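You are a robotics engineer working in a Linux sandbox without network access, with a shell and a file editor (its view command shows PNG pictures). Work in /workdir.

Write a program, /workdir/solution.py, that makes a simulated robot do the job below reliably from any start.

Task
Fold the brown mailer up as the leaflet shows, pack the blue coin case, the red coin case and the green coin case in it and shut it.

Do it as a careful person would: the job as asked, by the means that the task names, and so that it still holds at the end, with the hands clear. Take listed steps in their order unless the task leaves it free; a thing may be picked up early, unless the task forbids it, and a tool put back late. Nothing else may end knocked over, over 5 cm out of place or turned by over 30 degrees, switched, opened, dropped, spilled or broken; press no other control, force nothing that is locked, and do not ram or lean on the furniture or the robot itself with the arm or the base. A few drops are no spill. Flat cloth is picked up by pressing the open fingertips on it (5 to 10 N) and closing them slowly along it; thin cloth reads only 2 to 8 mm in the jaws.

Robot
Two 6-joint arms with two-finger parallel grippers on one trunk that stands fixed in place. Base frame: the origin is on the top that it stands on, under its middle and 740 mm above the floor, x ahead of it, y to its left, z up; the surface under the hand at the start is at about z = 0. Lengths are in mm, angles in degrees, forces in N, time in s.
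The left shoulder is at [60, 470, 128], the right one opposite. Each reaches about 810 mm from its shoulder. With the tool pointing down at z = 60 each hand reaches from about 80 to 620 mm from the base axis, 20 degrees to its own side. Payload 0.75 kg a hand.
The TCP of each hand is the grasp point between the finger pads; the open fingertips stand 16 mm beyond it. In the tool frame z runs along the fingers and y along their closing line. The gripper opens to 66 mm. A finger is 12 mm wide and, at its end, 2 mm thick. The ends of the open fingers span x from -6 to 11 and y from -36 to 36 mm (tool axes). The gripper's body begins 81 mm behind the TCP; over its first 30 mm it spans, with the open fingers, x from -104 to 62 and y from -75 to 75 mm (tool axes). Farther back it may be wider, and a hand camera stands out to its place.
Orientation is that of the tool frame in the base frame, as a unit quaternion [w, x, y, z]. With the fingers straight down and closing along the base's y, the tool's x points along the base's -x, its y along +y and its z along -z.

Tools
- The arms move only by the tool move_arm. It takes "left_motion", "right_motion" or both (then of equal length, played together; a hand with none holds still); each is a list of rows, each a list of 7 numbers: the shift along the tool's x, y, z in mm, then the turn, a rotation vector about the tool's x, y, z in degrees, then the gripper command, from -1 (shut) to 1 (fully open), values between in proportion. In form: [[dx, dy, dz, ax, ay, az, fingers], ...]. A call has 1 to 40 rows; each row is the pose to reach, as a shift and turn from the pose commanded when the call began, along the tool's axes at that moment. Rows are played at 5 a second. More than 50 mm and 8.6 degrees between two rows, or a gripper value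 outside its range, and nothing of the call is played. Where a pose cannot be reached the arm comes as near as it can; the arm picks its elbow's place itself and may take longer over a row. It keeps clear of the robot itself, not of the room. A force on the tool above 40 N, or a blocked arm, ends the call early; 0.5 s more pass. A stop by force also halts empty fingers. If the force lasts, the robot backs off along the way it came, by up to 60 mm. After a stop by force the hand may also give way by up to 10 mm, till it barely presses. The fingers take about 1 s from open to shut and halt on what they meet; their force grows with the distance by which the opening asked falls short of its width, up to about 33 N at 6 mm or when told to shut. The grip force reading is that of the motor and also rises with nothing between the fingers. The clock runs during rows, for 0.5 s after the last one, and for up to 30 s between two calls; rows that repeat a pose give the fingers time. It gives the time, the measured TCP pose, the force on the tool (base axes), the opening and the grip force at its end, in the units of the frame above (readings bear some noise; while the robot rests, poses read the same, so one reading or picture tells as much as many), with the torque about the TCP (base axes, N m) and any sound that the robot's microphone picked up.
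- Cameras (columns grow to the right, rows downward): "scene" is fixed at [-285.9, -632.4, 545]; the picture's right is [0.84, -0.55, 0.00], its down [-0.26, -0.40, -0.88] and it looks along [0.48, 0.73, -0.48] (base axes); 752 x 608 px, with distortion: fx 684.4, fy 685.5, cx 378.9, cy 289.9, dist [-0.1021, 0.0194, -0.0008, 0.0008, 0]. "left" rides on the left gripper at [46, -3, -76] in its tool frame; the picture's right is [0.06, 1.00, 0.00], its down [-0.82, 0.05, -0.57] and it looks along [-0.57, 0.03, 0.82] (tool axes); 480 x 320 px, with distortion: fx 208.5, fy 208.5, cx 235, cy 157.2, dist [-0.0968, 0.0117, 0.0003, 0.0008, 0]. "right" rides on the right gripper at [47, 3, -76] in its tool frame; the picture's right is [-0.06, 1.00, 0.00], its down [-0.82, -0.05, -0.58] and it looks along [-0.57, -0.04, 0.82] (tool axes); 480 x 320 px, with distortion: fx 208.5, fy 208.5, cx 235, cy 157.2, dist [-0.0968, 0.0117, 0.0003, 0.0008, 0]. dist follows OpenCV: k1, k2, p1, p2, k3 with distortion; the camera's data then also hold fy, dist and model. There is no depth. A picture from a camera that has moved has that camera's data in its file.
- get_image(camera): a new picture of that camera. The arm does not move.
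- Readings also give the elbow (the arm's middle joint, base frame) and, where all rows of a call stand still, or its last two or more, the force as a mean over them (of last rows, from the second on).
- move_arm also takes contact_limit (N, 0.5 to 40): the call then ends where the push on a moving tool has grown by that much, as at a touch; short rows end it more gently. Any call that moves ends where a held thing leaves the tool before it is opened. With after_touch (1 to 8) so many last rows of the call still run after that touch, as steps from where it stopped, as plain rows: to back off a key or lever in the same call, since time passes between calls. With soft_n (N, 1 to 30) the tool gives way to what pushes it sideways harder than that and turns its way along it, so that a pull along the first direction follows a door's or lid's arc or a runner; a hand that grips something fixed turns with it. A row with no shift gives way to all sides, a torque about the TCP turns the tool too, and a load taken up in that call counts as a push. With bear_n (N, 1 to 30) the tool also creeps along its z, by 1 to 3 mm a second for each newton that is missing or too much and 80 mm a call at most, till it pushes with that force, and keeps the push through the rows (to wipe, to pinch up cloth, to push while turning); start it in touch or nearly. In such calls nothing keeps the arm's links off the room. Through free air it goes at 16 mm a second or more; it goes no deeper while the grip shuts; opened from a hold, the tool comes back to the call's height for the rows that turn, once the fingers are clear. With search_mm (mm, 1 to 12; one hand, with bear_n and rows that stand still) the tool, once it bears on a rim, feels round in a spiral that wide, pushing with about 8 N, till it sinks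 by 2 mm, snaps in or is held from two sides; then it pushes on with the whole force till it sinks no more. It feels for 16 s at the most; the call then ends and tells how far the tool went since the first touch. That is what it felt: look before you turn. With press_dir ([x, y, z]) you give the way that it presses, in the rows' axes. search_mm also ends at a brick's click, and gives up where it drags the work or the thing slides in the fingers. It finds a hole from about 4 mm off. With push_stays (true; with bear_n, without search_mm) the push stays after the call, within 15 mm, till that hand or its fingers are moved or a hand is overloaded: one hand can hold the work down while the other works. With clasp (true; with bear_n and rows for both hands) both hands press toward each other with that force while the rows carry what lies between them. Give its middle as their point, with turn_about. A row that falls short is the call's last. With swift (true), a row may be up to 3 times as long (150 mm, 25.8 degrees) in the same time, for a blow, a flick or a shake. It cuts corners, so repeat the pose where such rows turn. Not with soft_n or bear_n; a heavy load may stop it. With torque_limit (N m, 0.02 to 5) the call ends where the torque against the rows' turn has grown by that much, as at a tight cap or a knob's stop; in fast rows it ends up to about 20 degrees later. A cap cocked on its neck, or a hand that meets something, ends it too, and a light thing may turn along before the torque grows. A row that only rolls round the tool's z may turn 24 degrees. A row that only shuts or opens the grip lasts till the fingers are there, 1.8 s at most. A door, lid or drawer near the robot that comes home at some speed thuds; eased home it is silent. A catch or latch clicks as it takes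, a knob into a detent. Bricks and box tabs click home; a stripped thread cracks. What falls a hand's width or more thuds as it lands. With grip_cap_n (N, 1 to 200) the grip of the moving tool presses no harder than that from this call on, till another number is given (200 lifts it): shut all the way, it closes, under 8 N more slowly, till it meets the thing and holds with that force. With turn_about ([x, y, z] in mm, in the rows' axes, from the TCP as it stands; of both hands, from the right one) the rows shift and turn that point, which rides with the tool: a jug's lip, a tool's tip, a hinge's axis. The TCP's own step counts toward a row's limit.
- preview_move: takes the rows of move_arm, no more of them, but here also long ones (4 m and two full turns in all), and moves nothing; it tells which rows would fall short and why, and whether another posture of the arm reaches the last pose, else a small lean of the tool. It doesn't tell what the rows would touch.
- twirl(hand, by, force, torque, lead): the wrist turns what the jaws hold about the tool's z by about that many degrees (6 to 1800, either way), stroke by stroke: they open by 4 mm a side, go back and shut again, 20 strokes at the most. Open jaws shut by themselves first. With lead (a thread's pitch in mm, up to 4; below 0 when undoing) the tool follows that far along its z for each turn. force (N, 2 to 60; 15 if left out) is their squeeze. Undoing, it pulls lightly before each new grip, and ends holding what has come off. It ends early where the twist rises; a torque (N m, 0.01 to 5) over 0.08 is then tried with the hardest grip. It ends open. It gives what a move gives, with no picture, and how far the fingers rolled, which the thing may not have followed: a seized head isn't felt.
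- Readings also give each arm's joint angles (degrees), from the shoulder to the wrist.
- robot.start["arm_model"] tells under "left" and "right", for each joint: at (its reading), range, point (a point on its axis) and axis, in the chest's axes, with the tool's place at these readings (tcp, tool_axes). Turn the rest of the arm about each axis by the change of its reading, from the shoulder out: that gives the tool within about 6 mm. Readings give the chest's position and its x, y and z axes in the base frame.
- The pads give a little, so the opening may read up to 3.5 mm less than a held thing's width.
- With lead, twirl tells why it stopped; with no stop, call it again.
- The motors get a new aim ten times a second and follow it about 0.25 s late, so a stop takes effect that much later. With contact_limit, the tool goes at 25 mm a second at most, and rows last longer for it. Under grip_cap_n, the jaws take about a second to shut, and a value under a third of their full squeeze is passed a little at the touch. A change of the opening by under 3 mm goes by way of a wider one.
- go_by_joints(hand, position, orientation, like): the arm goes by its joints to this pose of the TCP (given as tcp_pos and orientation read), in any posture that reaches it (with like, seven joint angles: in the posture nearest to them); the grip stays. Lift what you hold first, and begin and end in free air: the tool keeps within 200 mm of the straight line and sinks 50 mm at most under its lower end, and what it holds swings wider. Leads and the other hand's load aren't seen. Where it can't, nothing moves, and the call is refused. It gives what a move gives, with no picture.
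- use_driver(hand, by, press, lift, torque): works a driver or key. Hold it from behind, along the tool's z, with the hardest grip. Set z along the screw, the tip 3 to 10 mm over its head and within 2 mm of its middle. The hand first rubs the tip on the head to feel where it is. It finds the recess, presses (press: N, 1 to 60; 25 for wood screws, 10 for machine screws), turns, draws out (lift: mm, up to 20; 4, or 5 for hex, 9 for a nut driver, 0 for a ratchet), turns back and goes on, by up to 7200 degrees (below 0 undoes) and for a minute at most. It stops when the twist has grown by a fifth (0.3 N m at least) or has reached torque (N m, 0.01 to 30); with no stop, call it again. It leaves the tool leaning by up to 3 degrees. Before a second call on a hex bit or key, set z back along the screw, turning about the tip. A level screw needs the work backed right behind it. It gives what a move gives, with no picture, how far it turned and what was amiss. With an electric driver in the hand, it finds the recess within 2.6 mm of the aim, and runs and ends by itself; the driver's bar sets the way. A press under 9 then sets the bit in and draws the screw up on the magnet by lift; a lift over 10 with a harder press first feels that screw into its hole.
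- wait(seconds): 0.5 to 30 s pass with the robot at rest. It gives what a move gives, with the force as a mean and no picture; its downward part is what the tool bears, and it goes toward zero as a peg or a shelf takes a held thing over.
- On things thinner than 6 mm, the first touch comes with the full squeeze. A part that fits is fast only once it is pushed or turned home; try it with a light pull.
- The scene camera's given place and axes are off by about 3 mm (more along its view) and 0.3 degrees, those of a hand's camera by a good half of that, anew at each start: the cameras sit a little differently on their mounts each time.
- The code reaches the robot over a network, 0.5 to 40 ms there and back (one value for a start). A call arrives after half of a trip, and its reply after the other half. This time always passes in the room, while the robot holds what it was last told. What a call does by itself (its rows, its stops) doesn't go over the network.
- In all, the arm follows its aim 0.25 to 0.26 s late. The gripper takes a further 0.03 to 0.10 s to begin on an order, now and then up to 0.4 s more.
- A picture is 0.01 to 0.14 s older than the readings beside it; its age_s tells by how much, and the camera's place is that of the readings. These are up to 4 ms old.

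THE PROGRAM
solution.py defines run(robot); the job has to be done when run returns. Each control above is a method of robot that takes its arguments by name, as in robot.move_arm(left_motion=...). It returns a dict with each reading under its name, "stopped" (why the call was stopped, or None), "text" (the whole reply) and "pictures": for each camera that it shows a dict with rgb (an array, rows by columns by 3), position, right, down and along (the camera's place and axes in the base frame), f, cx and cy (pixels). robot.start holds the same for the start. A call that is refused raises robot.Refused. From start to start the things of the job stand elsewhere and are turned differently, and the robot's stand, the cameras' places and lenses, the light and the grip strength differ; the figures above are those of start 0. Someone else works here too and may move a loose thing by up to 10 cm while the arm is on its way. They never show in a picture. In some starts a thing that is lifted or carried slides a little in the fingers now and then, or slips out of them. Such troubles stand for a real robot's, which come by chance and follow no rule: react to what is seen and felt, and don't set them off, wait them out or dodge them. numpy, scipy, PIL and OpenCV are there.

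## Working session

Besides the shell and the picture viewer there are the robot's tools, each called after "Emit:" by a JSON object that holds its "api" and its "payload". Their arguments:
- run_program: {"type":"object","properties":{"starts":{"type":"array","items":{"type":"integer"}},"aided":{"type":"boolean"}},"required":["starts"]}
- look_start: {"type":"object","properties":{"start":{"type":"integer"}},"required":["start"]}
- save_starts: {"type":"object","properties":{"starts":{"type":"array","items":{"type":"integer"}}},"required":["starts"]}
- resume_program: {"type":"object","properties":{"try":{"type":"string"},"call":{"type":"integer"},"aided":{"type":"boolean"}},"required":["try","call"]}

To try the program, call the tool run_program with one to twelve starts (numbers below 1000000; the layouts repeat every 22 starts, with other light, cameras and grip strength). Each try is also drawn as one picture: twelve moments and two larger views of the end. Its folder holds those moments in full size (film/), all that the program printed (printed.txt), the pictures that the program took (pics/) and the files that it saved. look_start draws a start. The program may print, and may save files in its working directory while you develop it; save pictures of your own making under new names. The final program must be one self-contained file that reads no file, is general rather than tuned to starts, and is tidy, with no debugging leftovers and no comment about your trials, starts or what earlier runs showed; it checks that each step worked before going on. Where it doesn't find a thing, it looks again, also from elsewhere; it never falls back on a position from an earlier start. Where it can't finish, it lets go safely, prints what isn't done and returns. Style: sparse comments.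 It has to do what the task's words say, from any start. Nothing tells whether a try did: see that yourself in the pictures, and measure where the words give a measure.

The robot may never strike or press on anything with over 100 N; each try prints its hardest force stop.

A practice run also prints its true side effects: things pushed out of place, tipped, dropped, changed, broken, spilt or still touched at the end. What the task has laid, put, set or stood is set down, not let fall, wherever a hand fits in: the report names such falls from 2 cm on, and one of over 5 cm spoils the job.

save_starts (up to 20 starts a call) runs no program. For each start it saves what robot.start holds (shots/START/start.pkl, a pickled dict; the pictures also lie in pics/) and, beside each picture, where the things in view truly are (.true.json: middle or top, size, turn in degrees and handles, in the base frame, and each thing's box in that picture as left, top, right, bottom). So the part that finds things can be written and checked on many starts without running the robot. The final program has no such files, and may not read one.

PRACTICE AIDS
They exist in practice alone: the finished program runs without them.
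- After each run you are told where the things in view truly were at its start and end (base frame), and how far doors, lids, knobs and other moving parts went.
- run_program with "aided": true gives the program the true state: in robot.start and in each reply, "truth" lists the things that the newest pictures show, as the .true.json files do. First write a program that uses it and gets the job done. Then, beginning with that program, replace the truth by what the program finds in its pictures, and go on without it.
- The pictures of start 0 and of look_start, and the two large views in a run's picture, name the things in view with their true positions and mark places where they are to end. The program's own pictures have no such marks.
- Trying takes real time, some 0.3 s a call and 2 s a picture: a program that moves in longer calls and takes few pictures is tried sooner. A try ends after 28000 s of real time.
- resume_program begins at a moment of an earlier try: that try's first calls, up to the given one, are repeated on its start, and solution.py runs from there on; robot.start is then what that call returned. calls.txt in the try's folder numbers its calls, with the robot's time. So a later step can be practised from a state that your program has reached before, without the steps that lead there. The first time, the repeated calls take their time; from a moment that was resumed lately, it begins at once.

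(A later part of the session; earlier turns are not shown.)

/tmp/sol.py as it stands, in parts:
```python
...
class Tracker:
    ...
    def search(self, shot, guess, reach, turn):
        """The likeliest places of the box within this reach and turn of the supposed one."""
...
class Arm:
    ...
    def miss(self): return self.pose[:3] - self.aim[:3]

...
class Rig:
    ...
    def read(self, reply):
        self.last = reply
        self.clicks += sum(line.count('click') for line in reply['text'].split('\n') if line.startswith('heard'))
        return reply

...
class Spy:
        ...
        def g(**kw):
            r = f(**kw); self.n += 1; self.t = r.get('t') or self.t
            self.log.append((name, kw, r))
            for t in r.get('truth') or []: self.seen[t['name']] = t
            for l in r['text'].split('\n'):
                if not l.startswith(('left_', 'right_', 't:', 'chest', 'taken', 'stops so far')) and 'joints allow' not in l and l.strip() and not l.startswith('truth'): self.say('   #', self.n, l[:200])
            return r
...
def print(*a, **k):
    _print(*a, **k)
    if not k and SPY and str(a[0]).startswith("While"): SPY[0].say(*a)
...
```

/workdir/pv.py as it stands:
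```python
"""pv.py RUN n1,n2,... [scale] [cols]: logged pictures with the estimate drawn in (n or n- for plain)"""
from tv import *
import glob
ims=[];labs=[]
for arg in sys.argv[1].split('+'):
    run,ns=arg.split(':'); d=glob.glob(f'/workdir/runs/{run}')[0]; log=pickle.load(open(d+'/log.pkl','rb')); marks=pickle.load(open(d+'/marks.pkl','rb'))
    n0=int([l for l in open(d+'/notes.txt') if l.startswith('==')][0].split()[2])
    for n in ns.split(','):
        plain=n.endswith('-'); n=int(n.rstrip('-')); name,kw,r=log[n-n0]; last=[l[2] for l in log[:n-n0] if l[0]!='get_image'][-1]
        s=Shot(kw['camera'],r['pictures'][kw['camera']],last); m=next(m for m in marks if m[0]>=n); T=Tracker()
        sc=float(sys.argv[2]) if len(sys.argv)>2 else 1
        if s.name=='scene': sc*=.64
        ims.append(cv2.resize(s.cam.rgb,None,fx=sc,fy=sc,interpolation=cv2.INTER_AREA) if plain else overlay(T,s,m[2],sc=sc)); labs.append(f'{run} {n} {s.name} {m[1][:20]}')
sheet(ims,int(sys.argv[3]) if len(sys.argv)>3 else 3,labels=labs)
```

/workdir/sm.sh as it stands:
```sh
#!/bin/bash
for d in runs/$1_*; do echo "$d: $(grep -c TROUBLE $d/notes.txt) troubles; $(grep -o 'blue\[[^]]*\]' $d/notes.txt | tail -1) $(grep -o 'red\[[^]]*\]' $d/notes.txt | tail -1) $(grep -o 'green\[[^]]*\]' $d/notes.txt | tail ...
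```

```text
truly, parts that move: brown mailer tuck flap turns from 90 (shut) to 0 (open) degrees: 0.1 at the start, -0.3 to 104.5 on the way, 84.9 at the end; brown mailer lid turns from 90 (shut) to 0 (open) degrees: 0.4 at the start, -0.1 to 94 on the way, 94 at the end; brown mailer right lid wing turns from 90 (shut) to 0 (open) degrees: -0 at the start, -0.2 to 170.4 on the way, 98.7 at the end; brown mailer back wall turns from 90 (shut) to 0 (open) degrees: 0.2 at the start, 0 to 148.2 on the way, 87.1 at the end; brown mailer left lid wing turns from 90 (shut) to 0 (open) degrees: -0 at the start, -0.4 to 172 on the way, 98.8 at the end; brown mailer right back ear turns from 90 (shut) to 0 (open) degrees: -0 at the start, -27.8 to 148.9 on the way, 89.5 at the end; brown mailer left back ear turns from 90 (shut) to 0 (open) degrees: -0 at the start, -11.7 to 156.5 on the way, 89.6 at the end; brown mailer right outer wall turns from 90 (shut) to 0 (open) degrees: 0 at the start, -0.1 to 90.5 on the way, 89.6 at the end
Letting go: the mailer has shifted.
Letting go: the crease is not folded far enough.
Letting go: the blue coin case is not where it was.
Letting go: the right arm cannot reach [ 289.    3.   91. -117.    7.   13.].

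start 128: the program ran to its end; ended at 514 s after 369 calls; force stops 0; side effects: none; picture: runs/070_start128/film.png
truly, at the start (base frame, mm): brown mailer middle [63.0, 230.0, 2.0], turned -103.0 degrees; blue coin case middle [149.0, -64.0, 12.0], turned -153.0 degrees; red coin case middle [184.0, -141.0, 12.0], turned -161.0 degrees; green coin case middle [218.0, -219.0, 12.0], turned -150.0 degrees; brown tray middle [460.0, -130.0, 15.0], turned -90.0 degrees; brown mailer left lid wing middle [250.0, 292.0, 2.0], turned to 0.0 degrees (shut 90.0, open 0.0); grey goods tray middle [184.0, -141.0, 6.0], turned -156.0 degrees; brown mailer right lid wing middle [203.0, 91.0, 2.0], turned to 0.0 degrees (shut 90.0, open 0.0); brown mailer left back ear middle [170.0, 322.0, 2.0], turned to 0.0 degrees (shut 90.0, open 0.0); brown mailer tuck flap middle [303.0, 174.0, 2.0], turned to -0.0 degrees (shut 90.0, open 0.0); red cloth middle [432.0, 230.0, 10.0], its own corners [[387.0, 423.0, 1.0], [374.0, 38.0, 1.0], [503.0, 37.0, 1.0], [478.0, 425.0, 2.0]], 41% lying open; full nickel tube middle [415.0, 513.0, 42.0], turned 90.0 degrees; brown mailer lid middle [226.0, 192.0, 2.0], turned to -0.0 degrees (shut 90.0, open 0.0); white push cap middle [350.0, 513.0, 7.0], turned 90.0 degrees; brown mailer back wall middle [145.0, 211.0, 2.0], turned to -0.0 degrees (shut 90.0, open 0.0); brown mailer right back ear middle [118.0, 100.0, 2.0], turned to 0.0 degrees (shut 90.0, open 0.0)
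truly, at the end (base frame, mm): brown mailer middle [195.0, 125.0, 2.0], turned -112.0 degrees; brown mailer back wall middle [249.0, 103.0, 31.0], turned to 85.7 degrees (shut 90.0, open 0.0); brown mailer lid middle [201.0, 123.0, 60.0], turned to 93.5 degrees (shut 90.0, open 0.0); brown mailer right back ear middle [193.0, 29.0, 31.0], turned to 89.4 degrees (shut 90.0, open 0.0); brown mailer tuck flap middle [149.0, 144.0, 35.0], turned to 85.1 degrees (shut 90.0, open 0.0); brown mailer front wall middle [142.0, 146.0, 30.0], turned to 87.0 degrees (shut 90.0, open 0.0); brown mailer right lid wing middle [164.0, 31.0, 73.0], turned to -38.6 degrees (shut 90.0, open 0.0); brown mailer right wall top middle [162.0, 41.0, 60.0], turned to 80.6 degrees (shut 90.0, open 0.0); brown mailer left wall top middle [229.0, 209.0, 60.0], turned to 80.1 degrees (shut 90.0, open 0.0); brown mailer right inner wall middle [163.0, 45.0, 32.0], turned to 98.6 degrees (shut 90.0, open 0.0); brown mailer right outer wall middle [161.0, 38.0, 31.0], turned to 89.5 degrees (shut 90.0, open 0.0); brown mailer right front ear middle [132.0, 53.0, 30.0], turned to 89.4 degrees (shut 90.0, open 0.0); brown mailer left front ear middle [199.0, 221.0, 30.0], turned to 89.5 degrees (shut 90.0, open 0.0); brown mailer left inner wall middle [228.0, 205.0, 32.0], turned to 99.1 degrees (shut 90.0, open 0.0); brown mailer left outer wall middle [230.0, 212.0, 31.0], turned to 89.6 degrees (shut 90.0, open 0.0); red cloth middle [432.0, 230.0, 10.0], its own corners [[387.0, 423.0, 1.0], [374.0, 38.0, 1.0], [503.0, 37.0, 1.0], [478.0, 425.0, 2.0]], 41% lying open
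truly, parts that move: brown mailer left lid wing turns from 90 (shut) to 0 (open) degrees: 0 at the start, 0 to 172 on the way, 98.9 at the end; brown mailer right lid wing turns from 90 (shut) to 0 (open) degrees: 0 at the start, -38.6 to 87.7 on the way, -38.6 at the end; brown mailer left back ear turns from 90 (shut) to 0 (open) degrees: 0 at the start, -12.3 to 161.4 on the way, 89.5 at the end; brown mailer tuck flap turns from 90 (shut) to 0 (open) degrees: -0 at the start, -0 to 108.8 on the way, 85.1 at the end; brown mailer lid turns from 90 (shut) to 0 (open) degrees: -0 at the start, -0 to 93.5 on the way, 93.5 at the end; brown mailer back wall turns from 90 (shut) to 0 (open) degrees: -0 at the start, -0 to 148.3 on the way, 85.7 at the end; brown mailer right back ear turns from 90 (shut) to 0 (open) degrees: 0 at the start, -28.8 to 152.1 on the way, 89.4 at the end; brown mailer front wall turns from 90 (shut) to 0 (open) degrees: 0 at the start, 0 to 143 on the way, 87 at the end
```

```bash
cd /workdir; ./sm.sh 070 | cut -c1-260; for n in 128 85; do echo "---- $n"; sed -n '/== left_wing/,$p' runs/070_start$n/notes.txt | cut -c1-240 | head -42; done
```

```text
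runs/070_start104: 0 troubles; blue[2 31 11 -2 0] red[ 2 -29 11 0 0] green[1 -2 27 0 0]; clicks 4; weak 1; 
runs/070_start111: 0 troubles; blue[-0 29 11 -1 0] red[ 1 -30 11 0 0] green[-1 -0 27 0 0]; clicks 4; weak 0; 
runs/070_start115: 1 troubles; blue[3 30 11 0 0] red[ 1 -28 11 1 0] green[ 2 1 27 -89 0]; clicks 4; weak 1; 
runs/070_start117: 1 troubles; blue[4 28 11 -2 0] red[ 2 -30 11 0 0] green[0 -1 27 0 0]; clicks 4; weak 0; 
runs/070_start122: 1 troubles; blue[-1 30 11 -2 0] red[-1 -28 11 0 0] green[ 0 0 27 -89 0]; clicks 4; weak 0; 
runs/070_start125: 2 troubles; blue[-2 34 11 -1 0] red[ 2 -26 11 1 0] green[1 3 27 -1 0]; clicks 4; weak 1;    # 1 stopped (left hand): the force on the tool passed its limit at 40 N (the readings are from after the st|   # 47 stopped in row 13 (left hand): th
runs/070_start126: 1 troubles; blue[2 30 11 -1 0] red[ 3 -29 11 0 0] green[1 -2 27 0 0]; clicks 4; weak 2; 
runs/070_start127: 4 troubles; blue[1 34 11 -3 0] red[ 2 -25 11 0 0] green[1 0 27 0 0]; clicks 4; weak 2; 
runs/070_start128: 0 troubles; blue[3 31 11 -2 0] red[ 0 -33 11 0 0] green[ 3 -5 27 -90 0]; clicks 4; weak 0; 
runs/070_start78: 1 troubles; blue[3 31 11 -3 0] red[-1 -27 11 0 0] green[ 2 -1 27 -89 0]; clicks 4; weak 1; 
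runs/070_start82: 1 troubles; blue[4 33 11 -3 0] red[ 1 -26 11 0 0] green[2 1 27 0 0]; clicks 4; weak 1;    # 23 stopped in row 2 (right hand): the force on the tool passed its limit at 40 N (the readings are from a|
runs/070_start85: 4 troubles; blue[2 30 11 -1 0] red[ 2 -30 11 0 0] green[ 3 -2 27 -90 0]; clicks 4; weak 1; 
---- 128
== left_wing 276 366.8 760
[278] take_side<left_wing [147 129 60] d[1.5 0.5 0.4] Rtop=80!83 | l miss[2.4 0.3 4.9] F[-1 -0 -0] g65.8 q=93/0.75 
[282] take_side<left_wing [150 127 60] d[1.6 0.4 0.5] Rinner=100!97 | l miss[2.4 0.3 4.9] F[-1 -1 0] g65.8 q=50/0.75 
[287] start_wing<wing<left_wing [226 150 3] d[1.5 -0.4 0.3] Rinner=100!97 Rtop=80!83 q=119/0.69 
[291] wing pinched [226 150 3] d[0.5 -0.4 1.3] Lwing=90 lid=3 | l miss[0.4 0.3 -0.3] F[1 6 -4] g1.8 | r miss[1.2 0.4 0.1] F[-1 -3 11] g8.7
[296] wing<left_wing [226 149 3] d[1.3 -0.6 1.2] Lwing=47 lid=7 Rinner=100!97 q=89/0.72 
[298] wing 90 [226 149 3] d[1.3 -0.6 1.2] Lwing=92 | l miss[-2.3 0.3 0 ] F[6 1 -2] g60.3 | r miss[1.3 0.6 0.2] F[-3 -2 10] g8.7
[303] check<wing<left_wing [228 150 3] d[2 -0.5 1 ] Lwing=99 Rinner=100!97 q=166/0.68  32 27 26
== right_wing 303 409.2 862
[305] take_side<hold_left_wall<right_wing [227 150 3] d[0.8 0.1 0.8] Rinner=100!96 Rtop=80!83 q=96/0.77 
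[309] take_side<hold_left_wall<right_wing [226 151 3] d[0.1 -0.4 0.8] Ltop=80!77 Rinner=100!96 q=49/0.65 
[314] start_wing<wing<right_wing [227 152 3] d[0.9 0.5 1.1] Rinner=99!96 Rtop=80!83 q=122/0.65 
[318] wing pinched [227 152 3] d[0.9 0.5 1.1] lid=2 Rwing=87 | l miss[1.6 1.8 -0 ] F[-0 -3 11] g8.6 | r miss[-3.9 1.4 0.2] F[-4 -12 -3] g2.1
[323] wing<right_wing [227 152 3] d[0.9 0.8 1.1] lid=7 Rwing=46 q=86/0.67 
[325] wing 90 [227 152 3] d[0.9 0.8 1.1] | l miss[1.7 1.9 -0 ] F[-2 -1 12] g8.6 | r miss[1.4 -0.6 -1 ] F[-3 -7 2] g59.7
[330] check<wing<right_wing [232 156 5] d[0.7 1 0.4] lid=10 Rwing=35!97 | l miss[2.7 4.7 -0.6] F[-0 1 12] g8.6 q=174/0.65  26 25 28
== tuck 330 452.5 955
[335] back_the_box<tuck [197 129 -21] d[3.3 2 0.8] Rwing=35!96 q=64/0.63 
[341] tuck [197 128 -21] d[2.8 0.4 0.6] Linner=99!102 Rwing=35!96 | r miss[-1.2 0.7 5.1] F[3 11 -2] g50.5 q=102/0.58 
[346] tuck held [197 128 -21] d[-2.2 3.4 -0.4] lid=7 tuck=94 | l miss[-1.1 -0.3 -0.1] F[-2 -0 4] g2.4 | r miss[0.1 0.8 6.9] F[3 4 -2] g50.5
[349] check<tuck [199 127 -21] d[1.1 1.3 0.5] Linner=99!102 lid=10 Rwing=35!96 tuck=51 | r miss[-0.6 0.8 7.6] F[2 4 -1] g50.4 q=87/0.66  15 4 15
== shutting_the_lid 349 483.6 1010
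[352] lower_lid<shut_lid [199 127 -20] d[1 0.9 1.3] Linner=99!102 Rwing=35!96 | r miss[-0.7 0.9 8.1] F[2 4 -2] g50.7 q=112/0.67 
[355] lower_lid<shut_lid [201 127 -20] d[3.2 2.5 0.9] Linner=99!102 lid=62 Rwing=2!96 tuck=95 | r miss[0 1.1 8.8] F[2 3 -2] g50.8 q=155/0.66 
[357] entered [201 127 -20] d[2.2 3.5 0.9] lid=63 Rwing=-1 tuck=109 | l miss[-0.3 -0.5 3.1] F[-2 1 7] g50.6 | r miss[0.8 1.2 9.1] F[2 2 -2] g50.5
[359] lowered [201 127 -20] d[2.2 3.5 0.9] lid=80 tuck=96 | l miss[-0.1 -0.9 2 ] F[-2 0 12] g50.0 | r miss[0.7 1.2 9.3] F[2 3 -2] g50.5
[362] pressed [201 127 -20] d[6.2 1.5 1.9] lid=92 Rwing=-38 tuck=86 | l miss[0.8 0.1 1.5] F[-2 2 5] g64.2 | r miss[-0.5 1.4 9.7] F[2 3 -0] g50.5
[369] check<shut_lid [200 128 -21] d[4.5 2.6 1.2] Lwing=99!95 Rwing=-39!95 Router=90!92 tuck=85!91 | r miss[1.1 1.6 5 ] F[-1 0 -2] g50.5 q=189/0.67  34 19 20
== end 369 513.6
---- 85
== left_wing 280 390.9 785
[282] take_side<left_wing [146 126 61] d[-6.9 1.3 -0.2] lid=8!11 Rinner=101!98 Rtop=78!82 | l miss[1.7 -0.8 5.7] F[-1 -0 -0] g66.1 q=78/0.77 
[286] take_side<left_wing [149 125 61] d[-6.7 1.1 -0.3] lid=8!11 Rinner=102!98 Rtop=78!82 | l miss[1.7 -0.8 5.8] F[1 0 0] g66.1 q=47/0.74 
[291] start_wing<wing<left_wing [226 152 3] d[-5.3 1.3 -1.2] Rinner=103!98 Rtop=78!82 green[3 -2 27 89 0] q=135/0.68 
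[295] wing pinched [226 152 3] d[-7.3 1.3 -0.2] tilt 1 Lwing=90 lid=6 green[ 2 -3 28 -90 1] | l miss[0.2 1.7 -0.8] F[-2 11 -1] g1.7 | r miss[-0.4 -0.1 -0.8] F[0 2 13] g8.3
[300] wing<left_wing [226 153 3] d[-6.6 1.8 -0.1] Lwing=47 Ltop=80!78 Rinner=102!98 Rtop=78!82 q=86/0.62 
[302] wing 90 [226 153 3] d[-6.6 1.8 -0.1] Lwing=97 lid=8 | l miss[-0.6 0 -0.5] F[6 1 -2] g59.6 | r miss[-0.4 -0 -0.8] F[-0 2 10] g8.3
[307] check<wing<left_wing [227 154 3] d[-5.9 4.4 -0.1] Lwing=99!97 lid=6 Rinner=102!98 Rtop=78!82 q=155/0.71  33 28 28
== right_wing 307 433.5 879
[309] take_side<hold_left_wall<right_wing [226 153 3] d[-7 3.1 0 ] Lwing=99!97 Rinner=102!97 Rtop=78!82 q=89/0.74 
[313] take_side<hold_left_wall<right_wing [226 152 3] d[-6.9 2.2 0.1] Lwing=99!97 Louter=90!88 Ltop=80!78 Rinner=102!97 Rtop=78!82 q=49/0.68 
[318] start_wing<wing<right_wing [227 153 3] d[-6 3.1 0.3] Lbe=90!92 Lwing=99!97 Ltop=80!77 lid=6!8 Rinner=102!98 Rtop=77!80 q=127/0.61 
[322] wing pinched [227 153 3] d[-7 2.1 -0.7] Rwing=89 green[3 -2 27 89 0] | l miss[1.9 2.2 0.1] F[-2 -0 12] g8.3 | r miss[-3.3 0.5 -1.6] F[-5 -16 -2] g1.9
[327] wing<right_wing [228 154 4] d[-7 3.4 -0.5] Lbe=90!93 Lwing=99!96 Ltop=80!77 Rwing=47 green[ 2 -2 27 -90 0] q=72/0.68 
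[329] wing 90 [228 154 4] d[-7 3.4 -0.5] lid=8 Rwing=92 green[2 -2 27 89 0] | l miss[2.1 2.3 -0 ] F[-1 -1 14] g8.3 | r miss[-0.3 -0.4 -0.7] F[-4 -7 3] g60.8
[334] check<wing<right_wing [228 154 3] d[-6.5 3.4 -0.8] Lbe=90!93 lid=6 Rwing=98 q=163/0.69  32 28 27
== tuck 334 477.2 970
[339] back_the_box<tuck [201 127 -20] d[-6.4 3.3 -0.7] Lbe=90!93 q=67/0.65 
[345] tuck [200 128 -19] d[-5.8 3.6 -0.1] green[ 2 -3 27 -90 0] q=92/0.64 
[350] tuck held [200 128 -19] d[-8.8 6.6 -2.1] tilt 1 tuck=96 | l miss[-0.8 -0.7 1.2] F[-0 -1 6] g2.1 | r miss[0.5 0.2 5.2] F[3 7 -3] g50.0
[353] check<tuck [203 126 -18] d[-6.3 4.2 -1.4] lid=8 tuck=53 green[2 -3 27 89 0] | r miss[-0 0.3 6.2] F[2 6 -3] g50.0 q=89/0.67  16 7 15
== shutting_the_lid 353 509.2 1031
[356] lower_lid<shut_lid [202 126 -18] d[-6.6 4 -0.7] | r miss[-0.1 0.4 6.8] F[2 5 -2] g50.0 q=113/0.67 
[359] lower_lid<shut_lid [203 123 -19] back=87 lid=64 tuck=93!117 | r miss[1.1 0.6 7.8] F[3 4 -1] g50.0 q=178/0.60 
[361] entered [203 123 -19] lid=67 tuck=90 | l miss[-2.7 -4.1 7 ] F[-8 1 19] g50.3 | r miss[2.4 0.5 8 ] F[3 3 -2] g50.0
[363] lowered [203 123 -19] front=90 tuck=94 | l miss[2.7 -5.4 20.5] F[-10 8 34] g51.2 | r miss[2.5 0.6 8.2] F[4 4 -2] g50.0
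[366] pressed [203 123 -19] back=90 lid=87 tuck=40 | l miss[1.1 -0.2 4.1] F[-5 5 12] g64.4 | r miss[0.5 0.5 8.7] F[1 4 -2] g50.0
[373] check<shut_lid [206 121 -19] Lwing=99!95 lid=53 Rwing=98!95 tuck=48 | r miss[0.6 1.8 5.5] F[-0 2 -3] g50.2 q=149/0.70  7 10 27
TROUBLE Stuck('the crease is not folded far enough') shut_lid:1565 check:832
[376] trouble [206 121 -19] d[-8.3 4.1 -0.4] green[ 3 -2 27 -90 0] | l miss[1.1 -0.2 2.1] F[1 -2 -3] g64.1 | r miss[0.6 1.8 5.5] F[-0 2 -3] g50.2
[386] find_box [207 120 -20] d[-6.7 3.4 -0.8] Lwing=99!95 Rwing=98!95 q=67/0.72  8 6 6 1 -4 10 6 -1 -2 -4 12 3 12 0 -1
[390] back_the_box<shut_lid [207 120 -20] d[-6.5 3.3 -0.7] Lwing=99!95 Rwing=98!95 tuck=48!46 q=83/0.73 
[394] lower_lid<shut_lid [207 120 -19] d[-7 3.3 -0.5] Lwing=99!95 Rwing=98!95 tuck=48!45 q=144/0.69 
[397] lower_lid<shut_lid [208 118 -20] d[-12.6 4.5 0.2] tilt 1 back=90!86 front=90!87 Lwing=99!95 lid=64 Rwing=98!95 tuck=88!106 q=182/0.56 
[399] entered [208 118 -20] d[-14.6 5.5 0.2] lid=76 tuck=85 | l miss[-3.4 -0.1 -0.4] F[-4 1 6] g51.3 | r miss[4.9 -0.7 2 ] F[6 10 -2] g50.2
[401] lowered [208 118 -20] d[-15.6 5.5 0.2] lid=82 tuck=76 | l miss[-1.4 -1.5 1.7] F[-2 -0 7] g51.1 | r miss[5 -0.8 2.2] F[6 9 -3] g50.0
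[404] pressed [208 118 -20] d[-11.6 3.5 0.2] lid=86 tuck=45 | l miss[0.8 0 3.1] F[-8 8 9] g64.4 | r miss[1 -0.3 3.6] F[4 9 -3] g49.9
[411] check<shut_lid [211 119 -20] d[-9.1 3.7 -0.4] front=91!87 Lwing=99!95 lid=53 Rwing=98!95 tuck=49 | r miss[1.2 1 5.6] F[-0 3 -4] g49.9 q=135/0.68  5 8 24
TROUBLE Stuck('the crease is not folded far enough') shut_lid:1565 check:832
[414] trouble [211 119 -20] d[-9.1 3.7 -0.4] | l miss[1.3 -1.2 2.7] F[0 -2 -3] g64.6 | r miss[1.2 1 5.6] F[-0 3 -4] g49.9
[424] find_box [214 118 -21] d[-5.9 3.3 -0.7] Lwing=99!95 Rwing=98!95 tuck=49!47 | r miss[0.3 1.5 4.1] F[-1 -4 -1] g66.0 q=67/0.74  7 4 4 4 -4 9 -3 5 -4 -1 13 11 6 -6 13
[428] back_the_box<shut_lid [213 118 -21] d[-6.6 3.4 -0.6] Lwing=99!95 Rwing=98!95 tuck=49!46 q=83/0.72 
```

```bash
cd /workdir && python3 pv.py 070_start128:323,325-,330+070_start85:327,329-,334+070_start85:358,359,361-,396,397,399- 1.2 3 && echo ok; python3 - <<'EOF'
import glob,re
for d in sorted(glob.glob('/workdir/runs/06[56]_*')+glob.glob('/workdir/runs/070_*')):
    L=open(d+'/notes.txt').read().split('\n')
    for i,l in enumerate(L):
        if '] entered' in l:
            p=L[i-1]; g=lambda k,s:(re.search(r' '+k+r'=([-\d!]+)',s) or [0,'-'])[1]
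            m=lambda s:(re.search(r'l miss(\[[^]]*\]) F(\[[^]]*\])',s) or ['','',''])
            dd=(re.search(r' d(\[[^]]*\])',p) or ['',''])[1]
            print(d[14:],dd,'lid',g('lid',p),'tuck',g('tuck',p),'|',g('lid',l),g('tuck',l),m(l)[1],'|',g('lid',L[i+1]),g('tuck',L[i+1]),m(L[i+1])[1],'|',g('tuck',L[i+2]))
EOF
```

```text
ok
065_start66 [1.6 3 0.4] lid 56 tuck 103 | 62 111 [-0.2 -1.3 1.7] | 77 101 [0.8 0.2 1.5] | 88
065_start67 [-8.3 0.1 0.7] lid 49!53 tuck 109!101 | 61 114 [-0.3 -0.5 1.4] | 77 103 [0.4 0.3 1.2] | 89
065_start68 [-3.9 -2.8 1.1] lid 50 tuck 107 | 61 110 [-0.2 -1.7 1.7] | 76 100 [-0 -1.6 1.7] | 88
065_start69 [2.3 3.8 0.5] lid 59 tuck 100 | 62 113 [-0.4 -1.3 1.5] | 77 103 [0.9 -1.4 1.6] | 87
065_start70 [4.1 1 0.3] lid 50 tuck 108 | 63 - [-0.9 -1.3 1.8] | 77 100 [0 -1.4 2.5] | 88
065_start72 [2.1 0.4 1 ] lid 56 tuck 104 | 62 110 [-0.9 -1.7 1.6] | 78 98 [-0.6 -0.5 1.1] | 87
065_start73 [-4.1 -1.5 0 ] lid 53 tuck 106 | 62 110 [0.4 -1.3 1.7] | 77 100 [1.2 -1.3 1.4] | 88
065_start74 [-0.9 2.3 -0.4] lid 55 tuck 104 | 62 109 [-1.2 -0.7 1.5] | 77 99 [0 -0 2] | 89
065_start75 [-2.5 1.5 0.7] lid 52 tuck 107 | 63 - [-0.6 -1.8 2.1] | 78 97 [-0.2 -1.6 1.9] | 88
065_start76 [-2.2 2 0.5] lid 50 tuck 108 | 60 110 [-0 -1.6 2.1] | 76 101 [0.4 -1.2 1.7] | 89
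065_start77 [1.5 -3.1 -0.9] lid 47 tuck 111 | 62 - [-0.3 -0.4 2.2] | 76 102 [1.2 -0.9 2.1] | 88
065_start93  lid 60 tuck 100 | 72 106 [-2.4 -1.9 0.1] | 77 96 [0.2 -0.9 1.3] | 88
066_start104 [2.8 -1.2 -0.5] lid 45!66 tuck 111!103 | 57 115 [0 -0.8 2.7] | - -  | -
066_start105 [-0.3 -0.5 -0.3] lid 51 tuck 108 | 63 111 [0.5 -1.4 1.3] | 79 99 [0.4 -0.3 0.4] | 86
066_start79 [-4.5 1.2 -0.4] lid 47 tuck 112 | 62 110 [-0.4 -1.1 2.1] | 77 100 [0.1 -1 1.8] | 88
066_start80 [-6.7 1.9 0.1] lid 60 tuck 96 | 64 105 [-1.5 -0.4 0.8] | 77 96 [1.3 0.2 2.8] | 87
066_start81 [3.7 -3.7 0.2] lid 48 tuck 108 | 59 111 [1 -2.3 2.3] | 74 101 [0.8 -1.1 2.8] | 90
066_start83 [-0.3 -0.3 0.3] lid 47 tuck 111 | 62 109 [-0.6 -0.9 2.3] | 76 101 [0.1 -1 2.5] | 88
066_start84 [0.7 3 1.6] lid 48 tuck 108 | 61 - [-0.5 -1 0.8] | 74 100 [1.1 -1.1 2.3] | 91
066_start89 [-7.7 1.2 -0.1] lid 51 tuck 108 | 63 - [-1.1 0.1 1.3] | 78 99 [0.2 0.2 1.3] | 88
066_start95 [-3.4 -1.3 0.1] lid 54 tuck 105 | 62 110 [0.2 -1.2 1.7] | 78 98 [-0.3 -0.8 1.3] | 88
070_start104 [2.3 0.4 -0.3] lid 63 tuck 95 | 76 101 [-2.9 -1.8 -0.3] | 79 95 [1 -0.5 2.4] | 85
070_start111  lid 66!62 tuck 95!98 | 78 97 [-3.3 -1.2 -0.8] | 80 94 [0.9 -0.9 2.9] | 84
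070_start115  lid 62 tuck 96 | - 107 [-1.2 -1 1.2] | 77 97 [1.3 -1.4 3 ] | 88
070_start117 [-3.9 -1.5 0.1] lid 62 tuck 95 | 74 101 [-3.1 -0.9 1.2] | 79 95 [0.7 -0.9 2 ] | 86
070_start122  lid 63 tuck 94!98 | 75 97 [-2.6 -1.9 0.5] | 77 - [2.7 -0.7 4.3] | 86
070_start125 [4.1 -3.5 -0.5] lid 60 tuck 97 | 73 104 [-2.5 -1.2 0.8] | 79 95 [0.4 -1.6 1.8] | 86
070_start126 [3.9 0.5 -0.6] lid 62 tuck 94 | 65 107 [-1.1 -0.8 0.9] | 79 95 [0.5 0.6 2.6] | 86
070_start127  lid 63 tuck 95 | 66 104 [-1.3 -1.2 0.7] | 80 94 [1.4 -1.5 1.5] | 85
070_start128 [3.2 2.5 0.9] lid 62 tuck 95 | 63 109 [-0.3 -0.5 3.1] | 80 96 [-0.1 -0.9 2 ] | 86
070_start78 [4.7 2.8 -0.2] lid 62 tuck 96 | 64 105 [-0.5 -1.2 0.3] | 81 94 [0.1 -1.5 0.2] | 85
070_start82 [3.9 0.4 -0.6] lid 65 tuck 96 | 77 99 [-3.2 -2 -1 ] | 81 94 [0.7 -1.1 2.3] | 85
070_start85  lid 64 tuck 93!117 | 67 90 [-2.7 -4.1 7 ] | - 94 [2.7 -5.4 20.5] | 40
070_start85 [-12.6 4.5 0.2] lid 64 tuck 88!106 | 76 85 [-3.4 -0.1 -0.4] | 82 76 [-1.4 -1.5 1.7] | 45
070_start85 [-14.4 5.6 0.1] lid 64!69 tuck 88!91 | 75 - [-3 -0.5 -0.6] | 83 73 [-0.6 -0.7 2.4] | 46
070_start85 [-14.6 4.1 0.2] lid 65!59 tuck 86!113 | 76 81 [-2.2 0.1 -0.3] | 84 71 [-0.5 -0.7 2.8] | 46
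```

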